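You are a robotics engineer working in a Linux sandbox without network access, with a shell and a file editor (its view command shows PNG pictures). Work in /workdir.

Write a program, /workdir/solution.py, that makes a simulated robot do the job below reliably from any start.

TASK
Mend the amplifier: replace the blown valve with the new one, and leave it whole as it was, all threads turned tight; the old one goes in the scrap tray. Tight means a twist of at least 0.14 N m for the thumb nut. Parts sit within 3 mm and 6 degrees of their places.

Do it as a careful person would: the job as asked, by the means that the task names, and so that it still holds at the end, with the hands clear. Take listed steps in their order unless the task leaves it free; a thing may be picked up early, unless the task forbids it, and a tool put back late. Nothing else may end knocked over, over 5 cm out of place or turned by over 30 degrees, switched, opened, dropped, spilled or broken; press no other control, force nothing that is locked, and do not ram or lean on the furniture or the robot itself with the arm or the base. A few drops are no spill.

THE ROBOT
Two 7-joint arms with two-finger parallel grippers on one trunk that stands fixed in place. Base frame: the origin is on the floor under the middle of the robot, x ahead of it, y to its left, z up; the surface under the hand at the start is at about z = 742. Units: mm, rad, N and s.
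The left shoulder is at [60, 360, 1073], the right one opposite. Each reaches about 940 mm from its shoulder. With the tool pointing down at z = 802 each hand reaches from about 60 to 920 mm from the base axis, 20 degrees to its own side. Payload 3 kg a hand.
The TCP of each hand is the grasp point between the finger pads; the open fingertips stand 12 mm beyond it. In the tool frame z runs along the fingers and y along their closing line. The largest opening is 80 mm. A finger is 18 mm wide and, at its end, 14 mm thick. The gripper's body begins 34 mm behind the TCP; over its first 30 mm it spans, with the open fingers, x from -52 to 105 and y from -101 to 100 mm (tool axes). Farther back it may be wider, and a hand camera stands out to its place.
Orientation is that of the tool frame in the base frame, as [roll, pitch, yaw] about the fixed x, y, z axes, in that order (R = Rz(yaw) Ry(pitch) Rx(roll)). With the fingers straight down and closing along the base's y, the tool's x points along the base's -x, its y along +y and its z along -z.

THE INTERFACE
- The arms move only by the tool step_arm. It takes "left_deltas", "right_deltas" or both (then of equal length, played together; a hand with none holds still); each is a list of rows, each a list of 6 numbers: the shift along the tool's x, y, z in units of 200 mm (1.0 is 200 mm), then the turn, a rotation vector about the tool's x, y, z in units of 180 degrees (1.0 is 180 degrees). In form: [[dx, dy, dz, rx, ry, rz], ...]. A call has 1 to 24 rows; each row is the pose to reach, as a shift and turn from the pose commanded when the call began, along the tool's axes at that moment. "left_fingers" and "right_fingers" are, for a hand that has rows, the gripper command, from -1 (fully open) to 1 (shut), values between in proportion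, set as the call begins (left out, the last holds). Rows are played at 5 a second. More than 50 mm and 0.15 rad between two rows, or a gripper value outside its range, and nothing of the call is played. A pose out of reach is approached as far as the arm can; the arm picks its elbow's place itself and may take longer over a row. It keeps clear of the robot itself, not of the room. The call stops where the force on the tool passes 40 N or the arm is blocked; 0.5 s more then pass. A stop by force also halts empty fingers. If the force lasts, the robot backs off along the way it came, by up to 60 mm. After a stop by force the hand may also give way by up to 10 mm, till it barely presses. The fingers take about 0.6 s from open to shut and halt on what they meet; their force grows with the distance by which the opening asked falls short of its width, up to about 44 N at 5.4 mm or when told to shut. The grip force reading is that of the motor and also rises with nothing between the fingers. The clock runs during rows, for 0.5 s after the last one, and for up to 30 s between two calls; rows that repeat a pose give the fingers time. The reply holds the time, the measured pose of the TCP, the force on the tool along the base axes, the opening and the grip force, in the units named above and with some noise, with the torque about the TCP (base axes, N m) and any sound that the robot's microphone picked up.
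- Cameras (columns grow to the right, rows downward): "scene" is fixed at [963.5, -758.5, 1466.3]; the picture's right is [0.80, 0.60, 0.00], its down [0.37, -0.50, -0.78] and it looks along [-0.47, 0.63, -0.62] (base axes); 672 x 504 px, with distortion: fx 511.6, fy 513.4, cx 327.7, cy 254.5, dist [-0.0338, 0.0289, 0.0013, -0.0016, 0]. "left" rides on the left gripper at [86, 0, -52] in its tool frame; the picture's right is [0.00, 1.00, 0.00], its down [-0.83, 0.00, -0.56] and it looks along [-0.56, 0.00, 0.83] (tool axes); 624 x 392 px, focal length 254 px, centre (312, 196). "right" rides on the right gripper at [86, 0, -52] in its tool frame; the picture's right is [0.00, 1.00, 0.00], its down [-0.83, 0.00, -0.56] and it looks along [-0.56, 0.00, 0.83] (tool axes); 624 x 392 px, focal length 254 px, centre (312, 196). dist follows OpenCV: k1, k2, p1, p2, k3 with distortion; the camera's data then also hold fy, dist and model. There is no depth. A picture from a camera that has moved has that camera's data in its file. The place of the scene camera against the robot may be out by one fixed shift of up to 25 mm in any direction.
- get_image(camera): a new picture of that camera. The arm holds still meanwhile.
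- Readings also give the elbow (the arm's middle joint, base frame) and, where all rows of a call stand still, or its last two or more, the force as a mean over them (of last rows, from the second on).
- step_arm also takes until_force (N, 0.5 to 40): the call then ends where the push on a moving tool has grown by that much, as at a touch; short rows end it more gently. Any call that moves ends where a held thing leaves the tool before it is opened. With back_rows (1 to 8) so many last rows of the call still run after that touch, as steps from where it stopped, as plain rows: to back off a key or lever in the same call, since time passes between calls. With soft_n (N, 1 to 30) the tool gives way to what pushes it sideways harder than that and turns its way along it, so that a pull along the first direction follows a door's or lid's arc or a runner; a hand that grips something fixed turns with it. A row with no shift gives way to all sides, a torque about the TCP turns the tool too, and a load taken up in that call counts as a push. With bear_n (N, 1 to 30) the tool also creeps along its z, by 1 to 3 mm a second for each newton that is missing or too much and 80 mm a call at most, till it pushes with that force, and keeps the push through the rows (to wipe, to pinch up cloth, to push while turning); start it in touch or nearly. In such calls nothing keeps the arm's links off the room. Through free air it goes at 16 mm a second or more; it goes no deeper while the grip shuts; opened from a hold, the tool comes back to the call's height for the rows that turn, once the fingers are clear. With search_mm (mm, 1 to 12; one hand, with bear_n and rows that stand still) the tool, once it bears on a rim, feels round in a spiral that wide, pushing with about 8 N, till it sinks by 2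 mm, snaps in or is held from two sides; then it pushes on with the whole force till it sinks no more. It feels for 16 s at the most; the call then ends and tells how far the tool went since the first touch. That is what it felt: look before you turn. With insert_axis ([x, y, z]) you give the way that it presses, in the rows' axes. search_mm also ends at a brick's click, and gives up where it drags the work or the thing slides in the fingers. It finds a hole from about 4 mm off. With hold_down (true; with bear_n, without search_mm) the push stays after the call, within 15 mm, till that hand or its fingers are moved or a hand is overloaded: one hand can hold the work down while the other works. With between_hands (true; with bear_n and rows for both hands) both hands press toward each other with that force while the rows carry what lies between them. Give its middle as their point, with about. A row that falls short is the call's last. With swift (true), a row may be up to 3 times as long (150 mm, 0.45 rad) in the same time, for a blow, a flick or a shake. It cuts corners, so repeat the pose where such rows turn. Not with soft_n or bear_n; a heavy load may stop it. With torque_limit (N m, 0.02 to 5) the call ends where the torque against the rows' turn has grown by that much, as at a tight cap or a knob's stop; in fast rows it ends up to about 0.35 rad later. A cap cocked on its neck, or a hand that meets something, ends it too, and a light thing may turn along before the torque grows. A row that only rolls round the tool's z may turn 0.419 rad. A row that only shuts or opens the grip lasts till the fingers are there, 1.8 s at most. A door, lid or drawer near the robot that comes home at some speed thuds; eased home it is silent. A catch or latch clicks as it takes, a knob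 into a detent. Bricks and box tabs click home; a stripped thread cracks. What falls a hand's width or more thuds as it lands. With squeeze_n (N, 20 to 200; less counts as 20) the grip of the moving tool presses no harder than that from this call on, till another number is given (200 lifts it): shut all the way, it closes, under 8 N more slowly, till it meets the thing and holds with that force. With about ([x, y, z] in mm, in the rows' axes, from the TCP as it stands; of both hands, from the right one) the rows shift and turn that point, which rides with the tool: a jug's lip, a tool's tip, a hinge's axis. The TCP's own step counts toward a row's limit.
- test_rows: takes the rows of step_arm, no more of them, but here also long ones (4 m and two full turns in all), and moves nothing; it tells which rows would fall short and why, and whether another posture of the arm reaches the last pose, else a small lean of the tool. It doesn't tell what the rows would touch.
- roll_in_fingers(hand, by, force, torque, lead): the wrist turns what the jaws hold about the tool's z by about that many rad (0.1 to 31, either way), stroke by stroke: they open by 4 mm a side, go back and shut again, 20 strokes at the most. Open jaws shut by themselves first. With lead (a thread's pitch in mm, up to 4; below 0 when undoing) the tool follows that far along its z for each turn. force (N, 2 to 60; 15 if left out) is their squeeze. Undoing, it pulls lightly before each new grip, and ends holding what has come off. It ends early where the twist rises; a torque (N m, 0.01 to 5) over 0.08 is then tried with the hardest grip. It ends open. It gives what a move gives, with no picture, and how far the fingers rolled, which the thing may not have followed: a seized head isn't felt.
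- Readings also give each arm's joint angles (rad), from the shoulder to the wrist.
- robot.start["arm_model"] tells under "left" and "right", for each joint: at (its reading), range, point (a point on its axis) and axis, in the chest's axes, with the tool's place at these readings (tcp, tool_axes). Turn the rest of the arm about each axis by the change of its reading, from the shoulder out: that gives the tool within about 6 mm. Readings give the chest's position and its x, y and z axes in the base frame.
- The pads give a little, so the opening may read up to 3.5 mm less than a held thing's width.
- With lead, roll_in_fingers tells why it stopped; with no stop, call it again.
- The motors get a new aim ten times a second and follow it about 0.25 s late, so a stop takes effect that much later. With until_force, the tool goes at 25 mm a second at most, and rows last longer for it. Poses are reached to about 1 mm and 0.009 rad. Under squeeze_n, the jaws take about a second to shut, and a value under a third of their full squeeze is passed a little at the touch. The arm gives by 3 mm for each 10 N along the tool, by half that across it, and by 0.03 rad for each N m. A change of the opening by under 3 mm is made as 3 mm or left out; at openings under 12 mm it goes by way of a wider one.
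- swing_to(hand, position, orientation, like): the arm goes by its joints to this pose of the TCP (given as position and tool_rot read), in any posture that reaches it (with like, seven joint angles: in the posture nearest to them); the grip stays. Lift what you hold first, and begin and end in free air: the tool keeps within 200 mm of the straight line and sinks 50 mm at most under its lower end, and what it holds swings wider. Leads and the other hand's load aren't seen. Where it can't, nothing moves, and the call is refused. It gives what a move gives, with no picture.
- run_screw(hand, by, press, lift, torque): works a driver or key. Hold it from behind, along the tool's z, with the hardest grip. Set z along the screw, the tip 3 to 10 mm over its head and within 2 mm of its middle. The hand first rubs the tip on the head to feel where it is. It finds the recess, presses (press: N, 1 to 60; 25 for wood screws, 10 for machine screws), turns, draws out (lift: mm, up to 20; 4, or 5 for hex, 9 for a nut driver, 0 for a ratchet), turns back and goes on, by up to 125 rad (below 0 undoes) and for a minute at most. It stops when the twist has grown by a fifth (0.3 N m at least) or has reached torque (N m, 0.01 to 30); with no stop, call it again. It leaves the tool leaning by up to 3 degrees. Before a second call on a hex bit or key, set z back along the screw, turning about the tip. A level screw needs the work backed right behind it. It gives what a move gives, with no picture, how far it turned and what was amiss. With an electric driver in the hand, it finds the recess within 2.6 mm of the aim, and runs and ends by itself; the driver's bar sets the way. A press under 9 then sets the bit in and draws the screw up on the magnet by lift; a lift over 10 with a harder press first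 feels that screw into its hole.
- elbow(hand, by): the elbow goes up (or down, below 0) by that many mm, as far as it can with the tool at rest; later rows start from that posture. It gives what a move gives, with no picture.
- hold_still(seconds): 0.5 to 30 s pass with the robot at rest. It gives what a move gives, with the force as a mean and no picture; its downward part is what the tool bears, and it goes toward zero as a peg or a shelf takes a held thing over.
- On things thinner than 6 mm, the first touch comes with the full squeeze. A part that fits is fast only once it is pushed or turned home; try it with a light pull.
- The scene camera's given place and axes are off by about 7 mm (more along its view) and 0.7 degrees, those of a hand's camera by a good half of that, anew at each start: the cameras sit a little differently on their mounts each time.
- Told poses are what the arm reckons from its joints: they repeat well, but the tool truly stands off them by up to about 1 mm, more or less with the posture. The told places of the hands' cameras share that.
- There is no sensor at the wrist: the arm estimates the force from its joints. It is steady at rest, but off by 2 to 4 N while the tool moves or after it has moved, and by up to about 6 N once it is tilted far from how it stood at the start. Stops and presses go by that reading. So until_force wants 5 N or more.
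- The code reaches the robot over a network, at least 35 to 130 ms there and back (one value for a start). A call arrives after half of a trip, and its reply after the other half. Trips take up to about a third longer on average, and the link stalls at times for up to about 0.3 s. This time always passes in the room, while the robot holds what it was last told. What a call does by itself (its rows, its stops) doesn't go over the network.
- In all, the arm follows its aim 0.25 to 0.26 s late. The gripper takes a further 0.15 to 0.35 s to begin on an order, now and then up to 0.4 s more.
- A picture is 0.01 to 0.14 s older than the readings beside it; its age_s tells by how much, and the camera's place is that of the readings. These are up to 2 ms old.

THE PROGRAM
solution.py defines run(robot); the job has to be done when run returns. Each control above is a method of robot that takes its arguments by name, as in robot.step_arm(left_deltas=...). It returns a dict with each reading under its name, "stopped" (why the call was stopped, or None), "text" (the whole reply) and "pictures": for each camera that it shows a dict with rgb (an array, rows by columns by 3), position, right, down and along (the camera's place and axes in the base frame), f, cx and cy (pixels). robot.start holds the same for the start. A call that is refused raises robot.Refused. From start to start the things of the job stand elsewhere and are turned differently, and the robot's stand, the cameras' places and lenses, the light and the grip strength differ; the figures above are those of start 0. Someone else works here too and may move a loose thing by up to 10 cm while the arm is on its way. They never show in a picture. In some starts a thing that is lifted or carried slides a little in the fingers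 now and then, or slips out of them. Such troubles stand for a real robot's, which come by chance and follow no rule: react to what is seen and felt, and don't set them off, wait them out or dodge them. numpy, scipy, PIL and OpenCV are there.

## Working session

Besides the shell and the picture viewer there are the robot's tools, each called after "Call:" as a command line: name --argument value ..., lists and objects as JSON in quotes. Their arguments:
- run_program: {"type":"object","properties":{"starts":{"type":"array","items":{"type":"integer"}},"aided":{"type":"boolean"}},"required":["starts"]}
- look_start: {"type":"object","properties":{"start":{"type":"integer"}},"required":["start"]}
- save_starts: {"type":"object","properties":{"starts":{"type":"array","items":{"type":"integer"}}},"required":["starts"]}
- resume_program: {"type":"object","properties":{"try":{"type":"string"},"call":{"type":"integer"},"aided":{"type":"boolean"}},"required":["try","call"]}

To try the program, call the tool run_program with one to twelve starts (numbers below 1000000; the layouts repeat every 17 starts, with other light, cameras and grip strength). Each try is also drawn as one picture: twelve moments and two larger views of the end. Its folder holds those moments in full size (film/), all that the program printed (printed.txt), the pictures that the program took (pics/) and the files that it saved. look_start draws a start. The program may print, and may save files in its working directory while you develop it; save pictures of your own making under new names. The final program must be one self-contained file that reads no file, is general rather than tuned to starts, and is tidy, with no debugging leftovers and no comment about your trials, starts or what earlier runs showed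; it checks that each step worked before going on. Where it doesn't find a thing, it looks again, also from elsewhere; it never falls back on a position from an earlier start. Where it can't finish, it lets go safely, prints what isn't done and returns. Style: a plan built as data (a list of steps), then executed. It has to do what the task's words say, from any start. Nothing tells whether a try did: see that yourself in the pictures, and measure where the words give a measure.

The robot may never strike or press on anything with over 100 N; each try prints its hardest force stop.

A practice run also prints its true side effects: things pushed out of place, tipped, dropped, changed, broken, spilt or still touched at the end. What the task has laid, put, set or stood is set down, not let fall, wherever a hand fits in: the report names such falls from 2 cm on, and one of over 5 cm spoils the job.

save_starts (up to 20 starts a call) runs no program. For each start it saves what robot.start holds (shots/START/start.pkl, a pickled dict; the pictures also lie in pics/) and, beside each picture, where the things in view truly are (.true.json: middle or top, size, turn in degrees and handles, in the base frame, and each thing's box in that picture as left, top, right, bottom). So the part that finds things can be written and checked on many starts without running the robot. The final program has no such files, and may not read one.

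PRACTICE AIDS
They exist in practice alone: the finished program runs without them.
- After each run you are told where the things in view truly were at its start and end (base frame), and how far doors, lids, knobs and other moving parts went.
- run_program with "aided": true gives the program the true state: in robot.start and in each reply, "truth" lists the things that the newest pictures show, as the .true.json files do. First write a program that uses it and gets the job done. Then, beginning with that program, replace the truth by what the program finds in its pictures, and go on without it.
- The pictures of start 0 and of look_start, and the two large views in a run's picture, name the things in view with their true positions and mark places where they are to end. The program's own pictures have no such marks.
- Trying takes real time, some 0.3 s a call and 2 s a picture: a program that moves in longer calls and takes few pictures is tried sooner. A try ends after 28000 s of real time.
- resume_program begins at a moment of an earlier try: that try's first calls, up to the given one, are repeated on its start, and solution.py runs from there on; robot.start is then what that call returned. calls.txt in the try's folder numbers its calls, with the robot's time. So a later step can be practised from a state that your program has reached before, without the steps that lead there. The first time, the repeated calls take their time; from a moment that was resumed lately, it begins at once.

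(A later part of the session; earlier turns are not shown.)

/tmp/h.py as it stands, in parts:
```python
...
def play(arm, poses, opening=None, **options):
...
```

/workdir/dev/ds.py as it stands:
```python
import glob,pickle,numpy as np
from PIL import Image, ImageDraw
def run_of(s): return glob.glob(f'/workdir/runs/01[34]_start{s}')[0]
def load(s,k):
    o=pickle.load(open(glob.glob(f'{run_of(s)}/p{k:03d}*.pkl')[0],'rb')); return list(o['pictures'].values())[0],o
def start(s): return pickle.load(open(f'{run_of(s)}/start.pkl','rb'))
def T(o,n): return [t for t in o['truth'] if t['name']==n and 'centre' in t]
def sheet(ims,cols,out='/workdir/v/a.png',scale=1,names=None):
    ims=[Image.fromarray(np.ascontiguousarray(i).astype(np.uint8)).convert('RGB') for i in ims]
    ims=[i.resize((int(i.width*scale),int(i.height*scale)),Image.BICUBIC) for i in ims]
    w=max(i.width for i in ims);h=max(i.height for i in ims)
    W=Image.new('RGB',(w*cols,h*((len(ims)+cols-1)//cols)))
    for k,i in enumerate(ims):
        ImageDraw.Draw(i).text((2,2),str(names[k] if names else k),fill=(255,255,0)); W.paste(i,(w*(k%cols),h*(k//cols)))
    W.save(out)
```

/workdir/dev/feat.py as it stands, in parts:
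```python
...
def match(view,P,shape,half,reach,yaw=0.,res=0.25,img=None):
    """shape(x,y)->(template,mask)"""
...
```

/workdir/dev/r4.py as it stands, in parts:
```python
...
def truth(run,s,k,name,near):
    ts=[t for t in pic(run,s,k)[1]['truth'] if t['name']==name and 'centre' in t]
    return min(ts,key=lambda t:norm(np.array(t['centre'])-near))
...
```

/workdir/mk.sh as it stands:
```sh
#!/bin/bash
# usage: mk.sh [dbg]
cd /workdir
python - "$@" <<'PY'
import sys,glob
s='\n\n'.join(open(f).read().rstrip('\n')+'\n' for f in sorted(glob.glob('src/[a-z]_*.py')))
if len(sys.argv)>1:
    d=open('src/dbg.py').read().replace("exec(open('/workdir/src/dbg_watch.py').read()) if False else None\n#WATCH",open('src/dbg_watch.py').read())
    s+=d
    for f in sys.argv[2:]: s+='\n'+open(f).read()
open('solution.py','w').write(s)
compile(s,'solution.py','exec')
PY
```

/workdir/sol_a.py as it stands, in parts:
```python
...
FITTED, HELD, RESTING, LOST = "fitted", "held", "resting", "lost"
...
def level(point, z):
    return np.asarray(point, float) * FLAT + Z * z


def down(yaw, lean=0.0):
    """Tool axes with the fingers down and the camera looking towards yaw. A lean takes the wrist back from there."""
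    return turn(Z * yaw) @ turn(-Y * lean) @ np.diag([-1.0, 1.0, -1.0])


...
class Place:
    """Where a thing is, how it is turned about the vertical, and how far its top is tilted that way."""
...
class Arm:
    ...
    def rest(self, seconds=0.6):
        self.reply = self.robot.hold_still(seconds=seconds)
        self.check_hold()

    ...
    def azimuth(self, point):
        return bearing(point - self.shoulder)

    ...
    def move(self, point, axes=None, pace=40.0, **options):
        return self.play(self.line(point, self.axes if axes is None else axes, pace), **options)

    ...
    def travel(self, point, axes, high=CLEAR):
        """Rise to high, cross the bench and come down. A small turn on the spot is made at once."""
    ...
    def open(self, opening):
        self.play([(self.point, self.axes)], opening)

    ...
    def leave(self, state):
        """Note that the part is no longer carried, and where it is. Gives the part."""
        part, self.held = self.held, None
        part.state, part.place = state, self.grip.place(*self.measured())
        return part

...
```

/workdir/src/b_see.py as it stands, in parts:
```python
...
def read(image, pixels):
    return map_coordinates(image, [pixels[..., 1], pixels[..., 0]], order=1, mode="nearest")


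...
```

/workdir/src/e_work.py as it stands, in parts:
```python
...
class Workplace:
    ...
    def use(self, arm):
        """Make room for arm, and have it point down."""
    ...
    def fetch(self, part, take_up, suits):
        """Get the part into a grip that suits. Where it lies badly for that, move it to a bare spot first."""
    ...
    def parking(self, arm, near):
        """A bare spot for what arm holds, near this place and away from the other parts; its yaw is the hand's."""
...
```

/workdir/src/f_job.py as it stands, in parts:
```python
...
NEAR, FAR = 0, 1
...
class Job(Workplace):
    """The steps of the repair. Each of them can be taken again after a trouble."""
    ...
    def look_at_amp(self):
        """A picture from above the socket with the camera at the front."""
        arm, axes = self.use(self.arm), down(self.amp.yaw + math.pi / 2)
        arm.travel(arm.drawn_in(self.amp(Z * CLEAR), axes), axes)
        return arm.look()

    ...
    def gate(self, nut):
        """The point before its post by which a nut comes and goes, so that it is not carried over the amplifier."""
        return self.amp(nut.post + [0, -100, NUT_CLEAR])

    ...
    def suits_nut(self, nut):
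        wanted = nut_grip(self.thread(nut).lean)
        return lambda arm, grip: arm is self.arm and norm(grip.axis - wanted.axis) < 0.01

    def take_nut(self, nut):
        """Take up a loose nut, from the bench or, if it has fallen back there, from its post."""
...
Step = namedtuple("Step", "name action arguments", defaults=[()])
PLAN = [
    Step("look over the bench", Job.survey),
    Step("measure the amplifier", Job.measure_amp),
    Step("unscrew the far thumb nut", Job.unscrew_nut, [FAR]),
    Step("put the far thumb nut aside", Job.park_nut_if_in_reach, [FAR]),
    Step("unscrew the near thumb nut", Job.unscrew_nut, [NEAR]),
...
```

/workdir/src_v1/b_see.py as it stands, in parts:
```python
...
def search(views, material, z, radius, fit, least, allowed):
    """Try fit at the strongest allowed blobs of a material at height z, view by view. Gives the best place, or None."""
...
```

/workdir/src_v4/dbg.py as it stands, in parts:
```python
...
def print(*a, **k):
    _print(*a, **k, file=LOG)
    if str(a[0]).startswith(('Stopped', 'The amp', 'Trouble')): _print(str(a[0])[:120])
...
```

View /workdir/v/a.png

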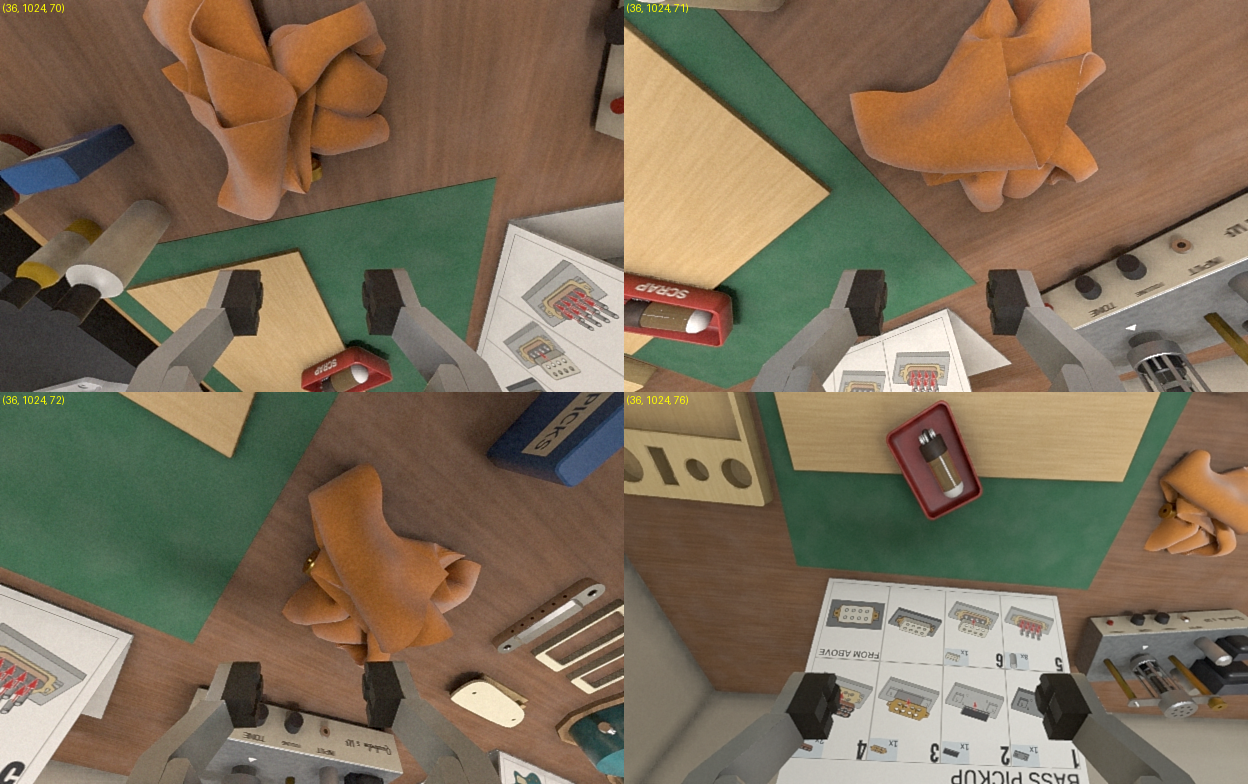

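```bash
cd /workdir; python - <<'E'
import glob,re,ast,numpy as np
for f in sorted(glob.glob('runs/0[23]*_start*/log.txt')):
    L=open(f).read().split('\n')
    for i,l in enumerate(L):
        if l.startswith('   !!') and 'thumb nut slipped' in l and 'DROP' not in ' '.join(L[max(0,i-4):i]):
            side=0 if 'left hand' in l else 1
            try:
                p=np.array([float(x) for x in re.search(r'\[([^\]]*)\]',L[i+1+side]).group(1).split()])
                t=ast.literal_eval(L[i+3].split('truth ',1)[1])['thumb nut']
            except Exception as e: print(f,'?'); continue
            step=[x for x in L[:i] if re.match(r'\d+ ',x)][-1].split(' (')[0]
            print(f.split('/')[1],step[:26].ljust(26),p.round(),[(tuple(int(v) for v in c),int(tl),int(np.hypot(*(np.array(c[:2])-p[:2])))) for c,y,tl in t if c[2]!=893], 'FAIL' if any(x.startswith('Stopped') for x in L) else '')
E
```

```text
022_start11 3 put the far thumb nut as [567.  18. 788.] [((566, 19, 746), 0, 1)] FAIL
023_start3 3 put the far thumb nut as [613. 144. 925.] [((624, 151, 746), 0, 12)] FAIL
026_start11 3 put the far thumb nut as [630.   4. 925.] [((605, 34, 746), 180, 39)] 
026_start11 5 put the near thumb nut a [ 600. -117.  924.] [((605, 34, 746), 180, 150)] 
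026_start14 12 start the far thumb nut [541. -36. 926.] [((540, -37, 746), 0, 1)] 
026_start3 10 start the near thumb nu [641.   8. 882.] [((604, 117, 746), 0, 114), ((615, 17, 746), 180, 27)] FAIL
027_start108 3 put the far thumb nut as [699.  89. 923.] [((801, 56, 750), 90, 106)] FAIL
033_start126 3 put the far thumb nut as [619. -80. 924.] [((629, -78, 746), 0, 9)] 
033_start13 12 start the near thumb nu [585. -81. 926.] [((648, -224, 746), 0, 156), ((571, -124, 751), 89, 45)] 
033_start13 12 start the near thumb nu [ 557. -106.  785.] [((648, -224, 746), 0, 149), ((565, -118, 751), 90, 14)] 
036_start1024 12 start the near thumb nu [619. 170. 874.] [((620, 170, 746), 0, 1), ((665, 17, 746), 0, 159)] FAIL
036_start1024 14 start the far thumb nut [664.  17. 925.] [((529, 37, 750), 90, 136)] FAIL
036_start1036 12 start the near thumb nu [631. 252. 925.] [((623, 250, 746), 0, 8), ((666, 233, 746), 0, 39)] 
```

```bash
cd /workdir; cat > dev/h1.py <<'E'
# harness: throw the far nut again and again, and get it back
import time as _t
ROUNDS = 7
RNG = None
def throw(job):
    global RNG
    nut = job.nuts[FAR]; arm = job.arm
    if RNG is None: RNG = np.random.default_rng(int(abs(job.amp.point.sum() * 1000)) + @SEED@)
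    job.use(arm)
    spot = job.parking(arm, Place(job.gate(nut)))
    p = level(spot.point + RNG.normal(0, 20, 3), 925)
    yaw = arm.azimuth(p) + RNG.uniform(-1.3, 1.3)
    arm.travel(p, down(yaw), 925)
    arm.move(p, down(yaw, RNG.uniform(0.8, 1.15)))
    way = arm.axes[:, 1] * RNG.choice([-1, 1]); d = RNG.uniform(60, 110)
    arm.move(p - way * d * 0.6)
    part = arm.leave(LOST)
    arm.play([(arm.point + way * d * t, arm.axes) for t in (1 / 3, 2 / 3, 1)], 45)
    arm.move(level(p, 960), down(yaw)); arm.rest(3); part.place = Place(p)
    job.look_at_amp(); SPY.get_image(camera='scene')
    print('THROWN from', p, [(t['centre'], t['tilt']) for t in SPY.truth.get('thumb nut', []) if t['centre'][2] != 893])
def regain(job):
    nut = job.nuts[FAR]
    job.fetch(nut, lambda: job.take_nut(nut), job.suits_nut(nut))
    print('REGAINED')
PLAN[3:] = [Step('park', Job.park_nut, [FAR]), Step('regain', regain)] + [Step('throw', throw), Step('regain', regain)] * ROUNDS
ATTEMPTS = 4
_print0 = _print
_print = lambda s: _print0(s) if s.startswith('Stopped') and not (s := 'Stopped') is None else None
E
sed 's/@SEED@/1/' dev/h1.py > /tmp/h.py; ./mk.sh dbg /tmp/h.py
```

```text
(no output)
```

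```bash
cd /workdir; sed -i 's/^    job.use(arm)$/    if not arm.held: return\n    job.use(arm)/' dev/h1.py; sed 's/@SEED@/1/' dev/h1.py > /tmp/h.py; ./mk.sh dbg /tmp/h.py; tail -32 solution.py | head -12
```

```text
    print('END', SPY.calls, SPY.pics, SPY.clock)

# harness: throw the far nut again and again, and get it back
import time as _t
ROUNDS = 7
RNG = None
def throw(job):
    global RNG
    nut = job.nuts[FAR]; arm = job.arm
    if RNG is None: RNG = np.random.default_rng(int(abs(job.amp.point.sum() * 1000)) + 1)
    if not arm.held: return
    job.use(arm)
```

Call:
run_program --starts '[1,2,4,6,7,9,10,14]' --aided true

```text
start 1: the program crashed; ended at 0 s after 0 calls; force stops 0; side effects: none; picture: runs/037_start1/film.png
truly, at the start (base frame, mm): valve amplifier middle [756.0, 161.0, 817.0], turned -78.0 degrees; valve cage middle [774.0, 111.0, 856.0], turned -78.0 degrees; new valve middle [523.0, -326.0, 765.0], turned -88.0 degrees; thumb nut middle [761.0, 172.0, 893.0], turned -78.0 degrees; thumb nut middle [786.0, 51.0, 893.0], turned -78.0 degrees; blown valve middle [774.0, 111.0, 842.0], turned -78.0 degrees; scrap tray top [410.0, -284.0, 754.0], turned 31.0 degrees; leaflet middle [799.0, -280.0, 873.0], turned -90.0 degrees; plywood job board middle [437.0, -282.0, 754.0], turned -95.0 degrees; orange duster middle [520.0, 82.0, 762.0], its own corners [[569.0, 114.0, 741.0], [595.0, 42.0, 743.0], [475.0, 112.0, 771.0], [455.0, 155.0, 741.0]], 20% lying open; scrap tray middle [410.0, -284.0, 762.0], turned 31.0 degrees; tailpiece middle [457.0, 255.0, 747.0], turned -90.0 degrees; pick tin middle [378.0, 95.0, 770.0], turned -90.0 degrees; finger guard middle [566.0, 328.0, 755.0], turned -90.0 degrees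; polish bottle middle [370.0, 20.0, 792.0], turned -90.0 degrees; pickup ring middle [447.0, 321.0, 744.0], turned -90.0 degrees
truly, at the end (base frame, mm): valve amplifier middle [756.0, 161.0, 817.0], turned -78.0 degrees; valve cage middle [774.0, 111.0, 856.0], turned -78.0 degrees; new valve middle [523.0, -326.0, 765.0], turned -88.0 degrees; thumb nut middle [761.0, 172.0, 893.0], turned -78.0 degrees; thumb nut middle [786.0, 51.0, 893.0], turned -78.0 degrees; blown valve middle [774.0, 111.0, 842.0], turned -78.0 degrees; scrap tray top [410.0, -284.0, 754.0], turned 31.0 degrees; leaflet middle [799.0, -280.0, 873.0], turned -90.0 degrees; plywood job board middle [437.0, -282.0, 754.0], turned -95.0 degrees; orange duster middle [520.0, 82.0, 762.0], its own corners [[569.0, 114.0, 741.0], [595.0, 42.0, 743.0], [475.0, 112.0, 771.0], [455.0, 155.0, 741.0]], 20% lying open; scrap tray middle [410.0, -284.0, 762.0], turned 31.0 degrees; tailpiece middle [457.0, 255.0, 747.0], turned -90.0 degrees; pick tin middle [378.0, 95.0, 770.0], turned -90.0 degrees; finger guard middle [566.0, 328.0, 755.0], turned -90.0 degrees; polish bottle middle [370.0, 20.0, 792.0], turned -90.0 degrees; pickup ring middle [447.0, 321.0, 744.0], turned -90.0 degrees
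Traceback (most recent call last):
  File "solution.py", line 1976, in run
    _run(SPY)
    ~~~~^^^^^
  File "solution.py", line 1833, in run
    if not carry_out(step, job, robot.Refused):
           ~~~~~~~~~^^^^^^^^^^^^^^^^^^^^^^^^^^
  File "solution.py", line 1823, in carry_out
    step.action(job, *step.arguments)
    ~~~~~~~~~~~^^^^^^^^^^^^^^^^^^^^^^
  File "solution.py", line 1968, in wrapped
    print(f'{i} {step.name} (call {SPY.calls}, pic {SPY.pics}, t {SPY.clock}) q2 {job.left.reading("joint angles")[2]} {job.right.reading("joint angles")[2]}')
    ~~~~~^^^^^^^^^^^^^^^^^^^^^^^^^^^^^^^^^^^^^^^^^^^^^^^^^^^^^^^^^^^^^^^^^^^^^^^^^^^^^^^^^^^^^^^^^^^^^^^^^^^^^^^^^^^^^^^^^^^^^^^^^^^^^^^^^^^^^^^^^^^^^^^^^^^^^^
  File "solution.py", line 1847, in print
    _print(*a, **k, file=LOG)
    ~~~~~~^^^^^^^^^^^^^^^^^^^
TypeError: <lambda>() got an unexpected keyword argument 'file'

start 2: the program crashed; ended at 0 s after 0 calls; force stops 0; side effects: none; picture: runs/037_start2/film.png
truly, at the start (base frame, mm): valve amplifier middle [754.0, 33.0, 817.0], turned -125.0 degrees; valve cage middle [730.0, -13.0, 856.0], turned -125.0 degrees; new valve middle [419.0, -395.0, 765.0], turned -30.0 degrees; thumb nut middle [765.0, 38.0, 893.0], turned -125.0 degrees; thumb nut middle [695.0, -64.0, 893.0], turned -125.0 degrees; blown valve middle [730.0, -13.0, 842.0], turned -125.0 degrees; scrap tray top [575.0, -537.0, 752.0], turned -9.0 degrees; finger guard middle [566.0, 128.0, 755.0], turned -90.0 degrees; guard rest middle [567.0, 130.0, 747.0], turned -90.0 degrees; polish bottle middle [370.0, -180.0, 792.0], turned -90.0 degrees; pickup ring middle [447.0, 197.0, 744.0], turned -90.0 degrees; pickup ring middle [447.0, 121.0, 744.0],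 turned -90.0 degrees; tailpiece middle [457.0, 55.0, 747.0], turned -90.0 degrees; fret oil bottle middle [301.0, -180.0, 783.0], turned -90.0 degrees; orange duster middle [520.0, -118.0, 762.0], its own corners [[569.0, -86.0, 741.0], [595.0, -158.0, 743.0], [475.0, -88.0, 771.0], [455.0, -45.0, 741.0]], 20% lying open; pick tin middle [378.0, -105.0, 770.0], turned -90.0 degrees
truly, at the end (base frame, mm): valve amplifier middle [754.0, 33.0, 817.0], turned -125.0 degrees; valve cage middle [730.0, -13.0, 856.0], turned -125.0 degrees; new valve middle [419.0, -395.0, 765.0], turned -30.0 degrees; thumb nut middle [765.0, 38.0, 893.0], turned -125.0 degrees; thumb nut middle [695.0, -64.0, 893.0], turned -125.0 degrees; blown valve middle [730.0, -13.0, 842.0], turned -125.0 degrees; scrap tray top [575.0, -537.0, 752.0], turned -9.0 degrees; finger guard middle [566.0, 128.0, 755.0], turned -90.0 degrees; guard rest middle [567.0, 130.0, 747.0], turned -90.0 degrees; polish bottle middle [370.0, -180.0, 792.0], turned -90.0 degrees; pickup ring middle [447.0, 197.0, 744.0], turned -90.0 degrees; pickup ring middle [447.0, 121.0, 744.0], turned -90.0 degrees; tailpiece middle [457.0, 55.0, 747.0], turned -90.0 degrees; fret oil bottle middle [301.0, -180.0, 783.0], turned -90.0 degrees; orange duster middle [520.0, -118.0, 762.0], its own corners [[569.0, -86.0, 741.0], [595.0, -158.0, 743.0], [475.0, -88.0, 771.0], [455.0, -45.0, 741.0]], 20% lying open; pick tin middle [378.0, -105.0, 770.0], turned -90.0 degrees
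Traceback (most recent call last):
  File "solution.py", line 1976, in run
    _run(SPY)
    ~~~~^^^^^
  File "solution.py", line 1833, in run
    if not carry_out(step, job, robot.Refused):
           ~~~~~~~~~^^^^^^^^^^^^^^^^^^^^^^^^^^
  File "solution.py", line 1823, in carry_out
    step.action(job, *step.arguments)
    ~~~~~~~~~~~^^^^^^^^^^^^^^^^^^^^^^
  File "solution.py", line 1968, in wrapped
    print(f'{i} {step.name} (call {SPY.calls}, pic {SPY.pics}, t {SPY.clock}) q2 {job.left.reading("joint angles")[2]} {job.right.reading("joint angles")[2]}')
    ~~~~~^^^^^^^^^^^^^^^^^^^^^^^^^^^^^^^^^^^^^^^^^^^^^^^^^^^^^^^^^^^^^^^^^^^^^^^^^^^^^^^^^^^^^^^^^^^^^^^^^^^^^^^^^^^^^^^^^^^^^^^^^^^^^^^^^^^^^^^^^^^^^^^^^^^^^^
  File "solution.py", line 1847, in print
    _print(*a, **k, file=LOG)
    ~~~~~~^^^^^^^^^^^^^^^^^^^
TypeError: <lambda>() got an unexpected keyword argument 'file'

start 4: the program crashed; ended at 0 s after 0 calls; force stops 0; side effects: none; picture: runs/037_start4/film.png
truly, at the start (base frame, mm): valve amplifier middle [785.0, 164.0, 817.0], turned -80.0 degrees; valve cage middle [801.0, 114.0, 856.0], turned -80.0 degrees; new valve middle [432.0, -194.0, 765.0], turned 53.0 degrees; thumb nut middle [790.0, 175.0, 893.0], turned -80.0 degrees; thumb nut middle [812.0, 53.0, 893.0], turned -80.0 degrees; blown valve middle [801.0, 114.0, 842.0], turned -80.0 degrees; scrap tray top [498.0, -317.0, 754.0], turned -147.0 degrees; finger guard middle [566.0, 329.0, 755.0], turned -90.0 degrees; guard rest middle [567.0, 330.0, 747.0], turned -90.0 degrees; pickup ring middle [447.0, 321.0, 744.0], turned -90.0 degrees; tailpiece middle [457.0, 255.0, 747.0], turned -90.0 degrees; pickup ring middle [447.0, 397.0, 744.0], turned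 -90.0 degrees; orange duster middle [520.0, 82.0, 762.0], its own corners [[569.0, 114.0, 741.0], [595.0, 42.0, 743.0], [475.0, 112.0, 771.0], [455.0, 155.0, 741.0]], 20% lying open; covered pickup middle [335.0, 321.0, 753.0], turned -90.0 degrees; scrap tray middle [498.0, -317.0, 762.0], turned -147.0 degrees; leaflet middle [799.0, -280.0, 873.0], turned -90.0 degrees
truly, at the end (base frame, mm): valve amplifier middle [785.0, 164.0, 817.0], turned -80.0 degrees; valve cage middle [801.0, 114.0, 856.0], turned -80.0 degrees; new valve middle [432.0, -194.0, 765.0], turned 53.0 degrees; thumb nut middle [790.0, 175.0, 893.0], turned -80.0 degrees; thumb nut middle [812.0, 53.0, 893.0], turned -80.0 degrees; blown valve middle [801.0, 114.0, 842.0], turned -80.0 degrees; scrap tray top [498.0, -317.0, 754.0], turned -147.0 degrees; finger guard middle [566.0, 329.0, 755.0], turned -90.0 degrees; guard rest middle [567.0, 330.0, 747.0], turned -90.0 degrees; pickup ring middle [447.0, 321.0, 744.0], turned -90.0 degrees; tailpiece middle [457.0, 255.0, 747.0], turned -90.0 degrees; pickup ring middle [447.0, 397.0, 744.0], turned -90.0 degrees; orange duster middle [520.0, 82.0, 762.0], its own corners [[569.0, 114.0, 741.0], [595.0, 42.0, 743.0], [475.0, 112.0, 771.0], [455.0, 155.0, 741.0]], 20% lying open; covered pickup middle [335.0, 321.0, 753.0], turned -90.0 degrees; scrap tray middle [498.0, -317.0, 762.0], turned -147.0 degrees; leaflet middle [799.0, -280.0, 873.0], turned -90.0 degrees
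Traceback (most recent call last):
  File "solution.py", line 1976, in run
    _run(SPY)
    ~~~~^^^^^
  File "solution.py", line 1833, in run
    if not carry_out(step, job, robot.Refused):
           ~~~~~~~~~^^^^^^^^^^^^^^^^^^^^^^^^^^
  File "solution.py", line 1823, in carry_out
    step.action(job, *step.arguments)
    ~~~~~~~~~~~^^^^^^^^^^^^^^^^^^^^^^
  File "solution.py", line 1968, in wrapped
    print(f'{i} {step.name} (call {SPY.calls}, pic {SPY.pics}, t {SPY.clock}) q2 {job.left.reading("joint angles")[2]} {job.right.reading("joint angles")[2]}')
    ~~~~~^^^^^^^^^^^^^^^^^^^^^^^^^^^^^^^^^^^^^^^^^^^^^^^^^^^^^^^^^^^^^^^^^^^^^^^^^^^^^^^^^^^^^^^^^^^^^^^^^^^^^^^^^^^^^^^^^^^^^^^^^^^^^^^^^^^^^^^^^^^^^^^^^^^^^^
  File "solution.py", line 1847, in print
    _print(*a, **k, file=LOG)
    ~~~~~~^^^^^^^^^^^^^^^^^^^
TypeError: <lambda>() got an unexpected keyword argument 'file'

start 6: the program crashed; ended at 0 s after 0 calls; force stops 0; side effects: none; picture: runs/037_start6/film.png
truly, at the start (base frame, mm): valve amplifier middle [760.0, 212.0, 817.0], turned -82.0 degrees; valve cage middle [774.0, 161.0, 856.0], turned -82.0 degrees; new valve middle [582.0, -348.0, 762.0], turned 77.0 degrees; thumb nut middle [765.0, 223.0, 893.0], turned -82.0 degrees; thumb nut middle [782.0, 100.0, 893.0], turned -82.0 degrees; blown valve middle [774.0, 161.0, 842.0], turned -82.0 degrees; scrap tray top [524.0, -178.0, 754.0], turned -21.0 degrees; finger guard middle [616.0, 278.0, 755.0], turned -90.0 degrees; scrap tray middle [524.0, -178.0, 762.0], turned -21.0 degrees; guard rest middle [617.0, 280.0, 747.0], turned -90.0 degrees; pickup ring middle [497.0, 271.0, 744.0], turned -90.0 degrees; pickup ring middle [497.0, 347.0, 744.0], turned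 -90.0 degrees; tailpiece middle [507.0, 205.0, 747.0], turned -90.0 degrees; polish bottle middle [420.0, -30.0, 792.0], turned -90.0 degrees; plywood job board middle [461.0, -317.0, 754.0], turned -90.0 degrees; fret oil bottle middle [351.0, -30.0, 783.0], turned -90.0 degrees
truly, at the end (base frame, mm): valve amplifier middle [760.0, 212.0, 817.0], turned -82.0 degrees; valve cage middle [774.0, 161.0, 856.0], turned -82.0 degrees; new valve middle [582.0, -348.0, 762.0], turned 77.0 degrees; thumb nut middle [765.0, 223.0, 893.0], turned -82.0 degrees; thumb nut middle [782.0, 100.0, 893.0], turned -82.0 degrees; blown valve middle [774.0, 161.0, 842.0], turned -82.0 degrees; scrap tray top [524.0, -178.0, 754.0], turned -21.0 degrees; finger guard middle [616.0, 278.0, 755.0], turned -90.0 degrees; scrap tray middle [524.0, -178.0, 762.0], turned -21.0 degrees; guard rest middle [617.0, 280.0, 747.0], turned -90.0 degrees; pickup ring middle [497.0, 271.0, 744.0], turned -90.0 degrees; pickup ring middle [497.0, 347.0, 744.0], turned -90.0 degrees; tailpiece middle [507.0, 205.0, 747.0], turned -90.0 degrees; polish bottle middle [420.0, -30.0, 792.0], turned -90.0 degrees; plywood job board middle [461.0, -317.0, 754.0], turned -90.0 degrees; fret oil bottle middle [351.0, -30.0, 783.0], turned -90.0 degrees
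Traceback (most recent call last):
  File "solution.py", line 1976, in run
    _run(SPY)
    ~~~~^^^^^
  File "solution.py", line 1833, in run
    if not carry_out(step, job, robot.Refused):
           ~~~~~~~~~^^^^^^^^^^^^^^^^^^^^^^^^^^
  File "solution.py", line 1823, in carry_out
    step.action(job, *step.arguments)
    ~~~~~~~~~~~^^^^^^^^^^^^^^^^^^^^^^
  File "solution.py", line 1968, in wrapped
    print(f'{i} {step.name} (call {SPY.calls}, pic {SPY.pics}, t {SPY.clock}) q2 {job.left.reading("joint angles")[2]} {job.right.reading("joint angles")[2]}')
    ~~~~~^^^^^^^^^^^^^^^^^^^^^^^^^^^^^^^^^^^^^^^^^^^^^^^^^^^^^^^^^^^^^^^^^^^^^^^^^^^^^^^^^^^^^^^^^^^^^^^^^^^^^^^^^^^^^^^^^^^^^^^^^^^^^^^^^^^^^^^^^^^^^^^^^^^^^^
  File "solution.py", line 1847, in print
    _print(*a, **k, file=LOG)
    ~~~~~~^^^^^^^^^^^^^^^^^^^
TypeError: <lambda>() got an unexpected keyword argument 'file'

start 7: the program crashed; ended at 0 s after 0 calls; force stops 0; side effects: none; picture: runs/037_start7/film.png
truly, at the start (base frame, mm): valve amplifier middle [786.0, -107.0, 817.0], turned -107.0 degrees; valve cage middle [778.0, -159.0, 856.0], turned -107.0 degrees; new valve middle [373.0, -698.0, 765.0], turned 114.0 degrees; thumb nut middle [796.0, -99.0, 893.0], turned -107.0 degrees; thumb nut middle [760.0, -218.0, 893.0], turned -107.0 degrees; blown valve middle [778.0, -159.0, 842.0], turned -107.0 degrees; scrap tray top [485.0, -553.0, 754.0], turned 176.0 degrees; tailpiece middle [457.0, -45.0, 747.0], turned -90.0 degrees; finger guard middle [566.0, 29.0, 755.0], turned -90.0 degrees; pickup ring middle [447.0, 21.0, 744.0], turned -90.0 degrees; guard rest middle [567.0, 30.0, 747.0], turned -90.0 degrees; pickup ring middle [447.0, 97.0, 744.0], turned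 -90.0 degrees; covered pickup middle [335.0, 21.0, 753.0], turned -90.0 degrees; bridge middle [335.0, -40.0, 746.0], turned -90.0 degrees; pick tin middle [378.0, -205.0, 770.0], turned -90.0 degrees; orange duster middle [520.0, -218.0, 762.0], its own corners [[569.0, -186.0, 741.0], [595.0, -258.0, 743.0], [475.0, -188.0, 771.0], [455.0, -145.0, 741.0]], 20% lying open
truly, at the end (base frame, mm): valve amplifier middle [786.0, -107.0, 817.0], turned -107.0 degrees; valve cage middle [778.0, -159.0, 856.0], turned -107.0 degrees; new valve middle [373.0, -698.0, 765.0], turned 114.0 degrees; thumb nut middle [796.0, -99.0, 893.0], turned -107.0 degrees; thumb nut middle [760.0, -218.0, 893.0], turned -107.0 degrees; blown valve middle [778.0, -159.0, 842.0], turned -107.0 degrees; scrap tray top [485.0, -553.0, 754.0], turned 176.0 degrees; tailpiece middle [457.0, -45.0, 747.0], turned -90.0 degrees; finger guard middle [566.0, 29.0, 755.0], turned -90.0 degrees; pickup ring middle [447.0, 21.0, 744.0], turned -90.0 degrees; guard rest middle [567.0, 30.0, 747.0], turned -90.0 degrees; pickup ring middle [447.0, 97.0, 744.0], turned -90.0 degrees; covered pickup middle [335.0, 21.0, 753.0], turned -90.0 degrees; bridge middle [335.0, -40.0, 746.0], turned -90.0 degrees; pick tin middle [378.0, -205.0, 770.0], turned -90.0 degrees; orange duster middle [520.0, -218.0, 762.0], its own corners [[569.0, -186.0, 741.0], [595.0, -258.0, 743.0], [475.0, -188.0, 771.0], [455.0, -145.0, 741.0]], 20% lying open
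Traceback (most recent call last):
  File "solution.py", line 1976, in run
    _run(SPY)
    ~~~~^^^^^
  File "solution.py", line 1833, in run
    if not carry_out(step, job, robot.Refused):
           ~~~~~~~~~^^^^^^^^^^^^^^^^^^^^^^^^^^
  File "solution.py", line 1823, in carry_out
    step.action(job, *step.arguments)
    ~~~~~~~~~~~^^^^^^^^^^^^^^^^^^^^^^
  File "solution.py", line 1968, in wrapped
    print(f'{i} {step.name} (call {SPY.calls}, pic {SPY.pics}, t {SPY.clock}) q2 {job.left.reading("joint angles")[2]} {job.right.reading("joint angles")[2]}')
    ~~~~~^^^^^^^^^^^^^^^^^^^^^^^^^^^^^^^^^^^^^^^^^^^^^^^^^^^^^^^^^^^^^^^^^^^^^^^^^^^^^^^^^^^^^^^^^^^^^^^^^^^^^^^^^^^^^^^^^^^^^^^^^^^^^^^^^^^^^^^^^^^^^^^^^^^^^^
  File "solution.py", line 1847, in print
    _print(*a, **k, file=LOG)
    ~~~~~~^^^^^^^^^^^^^^^^^^^
TypeError: <lambda>() got an unexpected keyword argument 'file'

start 9: the program crashed; ended at 0 s after 0 calls; force stops 0; side effects: none; picture: runs/037_start9/film.png
truly, at the start (base frame, mm): valve amplifier middle [777.0, -51.0, 817.0], turned -79.0 degrees; valve cage middle [794.0, -101.0, 856.0], turned -79.0 degrees; new valve middle [473.0, -523.0, 765.0], turned 81.0 degrees; thumb nut middle [782.0, -40.0, 893.0], turned -79.0 degrees; thumb nut middle [805.0, -162.0, 893.0], turned -79.0 degrees; blown valve middle [794.0, -101.0, 842.0], turned -79.0 degrees; scrap tray top [460.0, -653.0, 754.0], turned -162.0 degrees; polish bottle middle [420.0, -230.0, 792.0], turned -90.0 degrees; fret oil bottle middle [351.0, -230.0, 783.0], turned -90.0 degrees; finger guard middle [616.0, 79.0, 755.0], turned -90.0 degrees; guard rest middle [617.0, 80.0, 747.0], turned -90.0 degrees; pick tin middle [428.0, -155.0, 770.0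], turned -90.0 degrees; plywood job board middle [559.0, -535.0, 754.0], turned -84.0 degrees; pickup ring middle [497.0, 147.0, 744.0], turned -90.0 degrees; orange duster middle [570.0, -168.0, 762.0], its own corners [[619.0, -136.0, 741.0], [645.0, -208.0, 743.0], [525.0, -138.0, 771.0], [505.0, -95.0, 741.0]], 20% lying open; pickup ring middle [497.0, 71.0, 744.0], turned -90.0 degrees
truly, at the end (base frame, mm): valve amplifier middle [777.0, -51.0, 817.0], turned -79.0 degrees; valve cage middle [794.0, -101.0, 856.0], turned -79.0 degrees; new valve middle [473.0, -523.0, 765.0], turned 81.0 degrees; thumb nut middle [782.0, -40.0, 893.0], turned -79.0 degrees; thumb nut middle [805.0, -162.0, 893.0], turned -79.0 degrees; blown valve middle [794.0, -101.0, 842.0], turned -79.0 degrees; scrap tray top [460.0, -653.0, 754.0], turned -162.0 degrees; polish bottle middle [420.0, -230.0, 792.0], turned -90.0 degrees; fret oil bottle middle [351.0, -230.0, 783.0], turned -90.0 degrees; finger guard middle [616.0, 79.0, 755.0], turned -90.0 degrees; guard rest middle [617.0, 80.0, 747.0], turned -90.0 degrees; pick tin middle [428.0, -155.0, 770.0], turned -90.0 degrees; plywood job board middle [559.0, -535.0, 754.0], turned -84.0 degrees; pickup ring middle [497.0, 147.0, 744.0], turned -90.0 degrees; orange duster middle [570.0, -168.0, 762.0], its own corners [[619.0, -136.0, 741.0], [645.0, -208.0, 743.0], [525.0, -138.0, 771.0], [505.0, -95.0, 741.0]], 20% lying open; pickup ring middle [497.0, 71.0, 744.0], turned -90.0 degrees
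Traceback (most recent call last):
  File "solution.py", line 1976, in run
    _run(SPY)
    ~~~~^^^^^
  File "solution.py", line 1833, in run
    if not carry_out(step, job, robot.Refused):
           ~~~~~~~~~^^^^^^^^^^^^^^^^^^^^^^^^^^
  File "solution.py", line 1823, in carry_out
    step.action(job, *step.arguments)
    ~~~~~~~~~~~^^^^^^^^^^^^^^^^^^^^^^
  File "solution.py", line 1968, in wrapped
    print(f'{i} {step.name} (call {SPY.calls}, pic {SPY.pics}, t {SPY.clock}) q2 {job.left.reading("joint angles")[2]} {job.right.reading("joint angles")[2]}')
    ~~~~~^^^^^^^^^^^^^^^^^^^^^^^^^^^^^^^^^^^^^^^^^^^^^^^^^^^^^^^^^^^^^^^^^^^^^^^^^^^^^^^^^^^^^^^^^^^^^^^^^^^^^^^^^^^^^^^^^^^^^^^^^^^^^^^^^^^^^^^^^^^^^^^^^^^^^^
  File "solution.py", line 1847, in print
    _print(*a, **k, file=LOG)
    ~~~~~~^^^^^^^^^^^^^^^^^^^
TypeError: <lambda>() got an unexpected keyword argument 'file'

start 10: the program crashed; ended at 0 s after 0 calls; force stops 0; side effects: none; picture: runs/037_start10/film.png
truly, at the start (base frame, mm): valve amplifier middle [740.0, 276.0, 817.0], turned -67.0 degrees; valve cage middle [766.0, 231.0, 856.0], turned -67.0 degrees; new valve middle [398.0, -292.0, 765.0], turned 57.0 degrees; thumb nut middle [742.0, 288.0, 893.0], turned -67.0 degrees; thumb nut middle [790.0, 174.0, 893.0], turned -67.0 degrees; blown valve middle [766.0, 231.0, 842.0], turned -67.0 degrees; scrap tray top [359.0, -142.0, 754.0], turned -136.0 degrees; scrap tray middle [359.0, -142.0, 762.0], turned -136.0 degrees; polish bottle middle [370.0, 120.0, 792.0], turned -90.0 degrees; pick tin middle [378.0, 195.0, 770.0], turned -90.0 degrees; plywood job board middle [428.0, -168.0, 754.0], turned -87.0 degrees; tailpiece middle [457.0, 355.0, 747.0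], turned -90.0 degrees; fret oil bottle middle [301.0, 120.0, 783.0], turned -90.0 degrees; orange duster middle [520.0, 182.0, 762.0], its own corners [[569.0, 214.0, 741.0], [595.0, 142.0, 743.0], [475.0, 212.0, 771.0], [455.0, 255.0, 741.0]], 20% lying open; wax jar middle [301.0, 195.0, 765.0], turned -90.0 degrees; bridge middle [335.0, 360.0, 746.0], turned -90.0 degrees
truly, at the end (base frame, mm): valve amplifier middle [740.0, 276.0, 817.0], turned -67.0 degrees; valve cage middle [766.0, 231.0, 856.0], turned -67.0 degrees; new valve middle [398.0, -292.0, 765.0], turned 57.0 degrees; thumb nut middle [742.0, 288.0, 893.0], turned -67.0 degrees; thumb nut middle [790.0, 174.0, 893.0], turned -67.0 degrees; blown valve middle [766.0, 231.0, 842.0], turned -67.0 degrees; scrap tray top [359.0, -142.0, 754.0], turned -136.0 degrees; scrap tray middle [359.0, -142.0, 762.0], turned -136.0 degrees; polish bottle middle [370.0, 120.0, 792.0], turned -90.0 degrees; pick tin middle [378.0, 195.0, 770.0], turned -90.0 degrees; plywood job board middle [428.0, -168.0, 754.0], turned -87.0 degrees; tailpiece middle [457.0, 355.0, 747.0], turned -90.0 degrees; fret oil bottle middle [301.0, 120.0, 783.0], turned -90.0 degrees; orange duster middle [520.0, 182.0, 762.0], its own corners [[569.0, 214.0, 741.0], [595.0, 142.0, 743.0], [475.0, 212.0, 771.0], [455.0, 255.0, 741.0]], 20% lying open; wax jar middle [301.0, 195.0, 765.0], turned -90.0 degrees; bridge middle [335.0, 360.0, 746.0], turned -90.0 degrees
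Traceback (most recent call last):
  File "solution.py", line 1976, in run
    _run(SPY)
    ~~~~^^^^^
  File "solution.py", line 1833, in run
    if not carry_out(step, job, robot.Refused):
           ~~~~~~~~~^^^^^^^^^^^^^^^^^^^^^^^^^^
  File "solution.py", line 1823, in carry_out
    step.action(job, *step.arguments)
    ~~~~~~~~~~~^^^^^^^^^^^^^^^^^^^^^^
  File "solution.py", line 1968, in wrapped
    print(f'{i} {step.name} (call {SPY.calls}, pic {SPY.pics}, t {SPY.clock}) q2 {job.left.reading("joint angles")[2]} {job.right.reading("joint angles")[2]}')
    ~~~~~^^^^^^^^^^^^^^^^^^^^^^^^^^^^^^^^^^^^^^^^^^^^^^^^^^^^^^^^^^^^^^^^^^^^^^^^^^^^^^^^^^^^^^^^^^^^^^^^^^^^^^^^^^^^^^^^^^^^^^^^^^^^^^^^^^^^^^^^^^^^^^^^^^^^^^
  File "solution.py", line 1847, in print
    _print(*a, **k, file=LOG)
    ~~~~~~^^^^^^^^^^^^^^^^^^^
TypeError: <lambda>() got an unexpected keyword argument 'file'

start 14: the program crashed; ended at 0 s after 0 calls; force stops 0; side effects: none; picture: runs/037_start14/film.png
truly, at the start (base frame, mm): valve amplifier middle [747.0, -21.0, 817.0], turned -94.0 degrees; valve cage middle [750.0, -73.0, 856.0], turned -94.0 degrees; new valve middle [371.0, -578.0, 765.0], turned -114.0 degrees; thumb nut middle [755.0, -11.0, 893.0], turned -94.0 degrees; thumb nut middle [746.0, -135.0, 893.0], turned -94.0 degrees; blown valve middle [750.0, -73.0, 842.0], turned -94.0 degrees; scrap tray top [542.0, -398.0, 754.0], turned 39.0 degrees; polish bottle middle [420.0, -230.0, 792.0], turned -90.0 degrees; fret oil bottle middle [351.0, -230.0, 783.0], turned -90.0 degrees; pick tin middle [428.0, -155.0, 770.0], turned -90.0 degrees; finger guard middle [616.0, 78.0, 755.0], turned -90.0 degrees; wax jar middle [351.0, -155.0, 765.0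], turned -90.0 degrees; guard rest middle [617.0, 80.0, 747.0], turned -90.0 degrees; pickup ring middle [497.0, 71.0, 744.0], turned -90.0 degrees; orange duster middle [570.0, -168.0, 762.0], its own corners [[619.0, -136.0, 741.0], [645.0, -208.0, 743.0], [525.0, -138.0, 771.0], [505.0, -95.0, 741.0]], 20% lying open; pickup ring middle [497.0, 147.0, 744.0], turned -90.0 degrees
truly, at the end (base frame, mm): valve amplifier middle [747.0, -21.0, 817.0], turned -94.0 degrees; valve cage middle [750.0, -73.0, 856.0], turned -94.0 degrees; new valve middle [371.0, -578.0, 765.0], turned -114.0 degrees; thumb nut middle [755.0, -11.0, 893.0], turned -94.0 degrees; thumb nut middle [746.0, -135.0, 893.0], turned -94.0 degrees; blown valve middle [750.0, -73.0, 842.0], turned -94.0 degrees; scrap tray top [542.0, -398.0, 754.0], turned 39.0 degrees; polish bottle middle [420.0, -230.0, 792.0], turned -90.0 degrees; fret oil bottle middle [351.0, -230.0, 783.0], turned -90.0 degrees; pick tin middle [428.0, -155.0, 770.0], turned -90.0 degrees; finger guard middle [616.0, 78.0, 755.0], turned -90.0 degrees; wax jar middle [351.0, -155.0, 765.0], turned -90.0 degrees; guard rest middle [617.0, 80.0, 747.0], turned -90.0 degrees; pickup ring middle [497.0, 71.0, 744.0], turned -90.0 degrees; orange duster middle [570.0, -168.0, 762.0], its own corners [[619.0, -136.0, 741.0], [645.0, -208.0, 743.0], [525.0, -138.0, 771.0], [505.0, -95.0, 741.0]], 20% lying open; pickup ring middle [497.0, 147.0, 744.0], turned -90.0 degrees
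Traceback (most recent call last):
  File "solution.py", line 1976, in run
    _run(SPY)
    ~~~~^^^^^
  File "solution.py", line 1833, in run
    if not carry_out(step, job, robot.Refused):
           ~~~~~~~~~^^^^^^^^^^^^^^^^^^^^^^^^^^
  File "solution.py", line 1823, in carry_out
    step.action(job, *step.arguments)
    ~~~~~~~~~~~^^^^^^^^^^^^^^^^^^^^^^
  File "solution.py", line 1968, in wrapped
    print(f'{i} {step.name} (call {SPY.calls}, pic {SPY.pics}, t {SPY.clock}) q2 {job.left.reading("joint angles")[2]} {job.right.reading("joint angles")[2]}')
    ~~~~~^^^^^^^^^^^^^^^^^^^^^^^^^^^^^^^^^^^^^^^^^^^^^^^^^^^^^^^^^^^^^^^^^^^^^^^^^^^^^^^^^^^^^^^^^^^^^^^^^^^^^^^^^^^^^^^^^^^^^^^^^^^^^^^^^^^^^^^^^^^^^^^^^^^^^^
  File "solution.py", line 1847, in print
    _print(*a, **k, file=LOG)
    ~~~~~~^^^^^^^^^^^^^^^^^^^
TypeError: <lambda>() got an unexpected keyword argument 'file'
```

```bash
cd /workdir; python - <<'E'
s=open('dev/h1.py').read()
s=s[:s.index('_print0 = _print')]+'''_print0 = _print
def _print(*a, **k):
    if 'file' in k: _print0(*a, **k)
    elif a[0].startswith('Stopped'): _print0('Stopped')
'''
open('dev/h1.py','w').write(s.replace('import time as _t\n',''))
E
sed 's/@SEED@/1/' dev/h1.py > /tmp/h.py; ./mk.sh dbg /tmp/h.py
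```

```text
(no output)
```

Call:
run_program --starts '[4]' --aided true

```text
start 4: the program ran to its end; ended at 846 s after 563 calls; force stops 0; side effects: none; picture: runs/038_start4/film.png
truly, at the start (base frame, mm): valve amplifier middle [785.0, 164.0, 817.0], turned -80.0 degrees; valve cage middle [801.0, 114.0, 856.0], turned -80.0 degrees; new valve middle [432.0, -194.0, 765.0], turned 53.0 degrees; thumb nut middle [790.0, 175.0, 893.0], turned -80.0 degrees; thumb nut middle [812.0, 53.0, 893.0], turned -80.0 degrees; blown valve middle [801.0, 114.0, 842.0], turned -80.0 degrees; scrap tray top [498.0, -317.0, 754.0], turned -147.0 degrees; finger guard middle [566.0, 329.0, 755.0], turned -90.0 degrees; guard rest middle [567.0, 330.0, 747.0], turned -90.0 degrees; pickup ring middle [447.0, 321.0, 744.0], turned -90.0 degrees; tailpiece middle [457.0, 255.0, 747.0], turned -90.0 degrees; pickup ring middle [447.0, 397.0, 744.0], turned -90.0 degrees; orange duster middle [520.0, 82.0, 762.0], its own corners [[569.0, 114.0, 741.0], [595.0, 42.0, 743.0], [475.0, 112.0, 771.0], [455.0, 155.0, 741.0]], 20% lying open; covered pickup middle [335.0, 321.0, 753.0], turned -90.0 degrees; scrap tray middle [498.0, -317.0, 762.0], turned -147.0 degrees; leaflet middle [799.0, -280.0, 873.0], turned -90.0 degrees
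truly, at the end (base frame, mm): valve amplifier middle [783.0, 163.0, 817.0], turned -80.0 degrees; valve cage middle [799.0, 113.0, 856.0], turned -80.0 degrees; new valve middle [432.0, -194.0, 765.0], turned 53.0 degrees; thumb nut middle [789.0, 174.0, 893.0], turned -80.0 degrees; thumb nut middle [827.0, -71.0, 749.0], turned -119.0 degrees; blown valve middle [799.0, 113.0, 842.0], turned -80.0 degrees; scrap tray top [498.0, -317.0, 754.0], turned -147.0 degrees; pickup ring middle [447.0, 397.0, 744.0], turned -90.0 degrees; covered pickup middle [335.0, 321.0, 753.0], turned -90.0 degrees; pickup ring middle [447.0, 321.0, 744.0], turned -90.0 degrees; scrap tray middle [498.0, -317.0, 762.0], turned -147.0 degrees; plywood job board middle [406.0, -289.0, 754.0], turned -86.0 degrees; maple caddy middle [435.0, -658.0, 753.0], turned -90.0 degrees; bridge middle [335.0, 260.0, 746.0], turned -90.0 degrees; finger guard middle [566.0, 329.0, 755.0], turned -90.0 degrees; tailpiece middle [457.0, 255.0, 747.0], turned -90.0 degrees
Stopped
```

```bash
cd /workdir; grep -E "THROWN|REGAINED|!!|grasp |examine|Stopped" runs/038_start4/log.txt | cut -c1-170 | awk '/examine/{e++; if(e>14)next} {print}' | head -40; n=$(grep -A30 THROWN runs/038_start4/log.txt | grep -oE "p[0-9]+\] sightings" | tail -1); echo $n
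```

```text
    [151 p14] examine: thumb nut guess <[656.6  35.6 746. ] 91.4> -> <[654.5  35.7 746.5] 0.0>
    [152] grasp left thumb nut at [653.5  35.7 755.4] yaw 0 z-axis [ 14.   0. -99.] middle [0.3 0.  9. ] lean 8 w 22.0 cost (2.02)
REGAINED
THROWN from [654.4  26.8 925. ] [([827.0, -71.0, 749.0], 180)]
    [207 p23] examine: thumb nut guess <[306.9  24.4 751. ] 56.0 t90> -> None
    [228 p28] examine: thumb nut guess <[303.6   3.9 746.5] 0.0> -> None
    [254 p34] examine: thumb nut guess <[310.1 -18.6 753. ] 298.0 t90> -> None
   !! OutOfReach I cannot find the thumb nut | find:1207 < take_nut:1519 < <lambda>:2002 < fetch:1262 < regain:2002 < wrapped:1969
    [306 p49] examine: thumb nut guess <[310.1  26.8 751. ] 206.0 t90> -> None
    [321 p52] examine: thumb nut guess <[568.   99.5 751. ] 154.0 t90> -> None
    [353 p60] examine: thumb nut guess <[312.5 -21.8 753. ] 102.0 t90> -> None
   !! OutOfReach I cannot find the thumb nut | find:1207 < take_nut:1519 < <lambda>:2002 < fetch:1262 < regain:2002 < wrapped:1969
    [406 p75] examine: thumb nut guess <[309.5  27.  751. ] 206.0 t90> -> None
    [427 p80] examine: thumb nut guess <[303.7   3.8 746.5] 0.0> -> None
    [453 p86] examine: thumb nut guess <[312.4 -21.7 753. ] 118.0 t90> -> None
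   !! OutOfReach I cannot find the thumb nut | find:1207 < take_nut:1519 < <lambda>:2002 < fetch:1262 < regain:2002 < wrapped:1969
    [505 p101] examine: thumb nut guess <[309.7  25.7 751. ] 180.0 t90> -> None
    [537 p109] examine: thumb nut guess <[312.  -21.6 753. ] 118.0 t90> -> None
   !! OutOfReach I cannot find the thumb nut | find:1207 < take_nut:1519 < <lambda>:2002 < fetch:1262 < regain:2002 < wrapped:1969
Stopped. Not done: regain; throw; regain; throw; regain; throw; regain; throw; regain; throw; regain; throw; regain.
p54] sightings
```

```bash
cd /workdir/dev; python L.py 2 0.8 38:4:15 38:4:16
```

```text
(no output)
```

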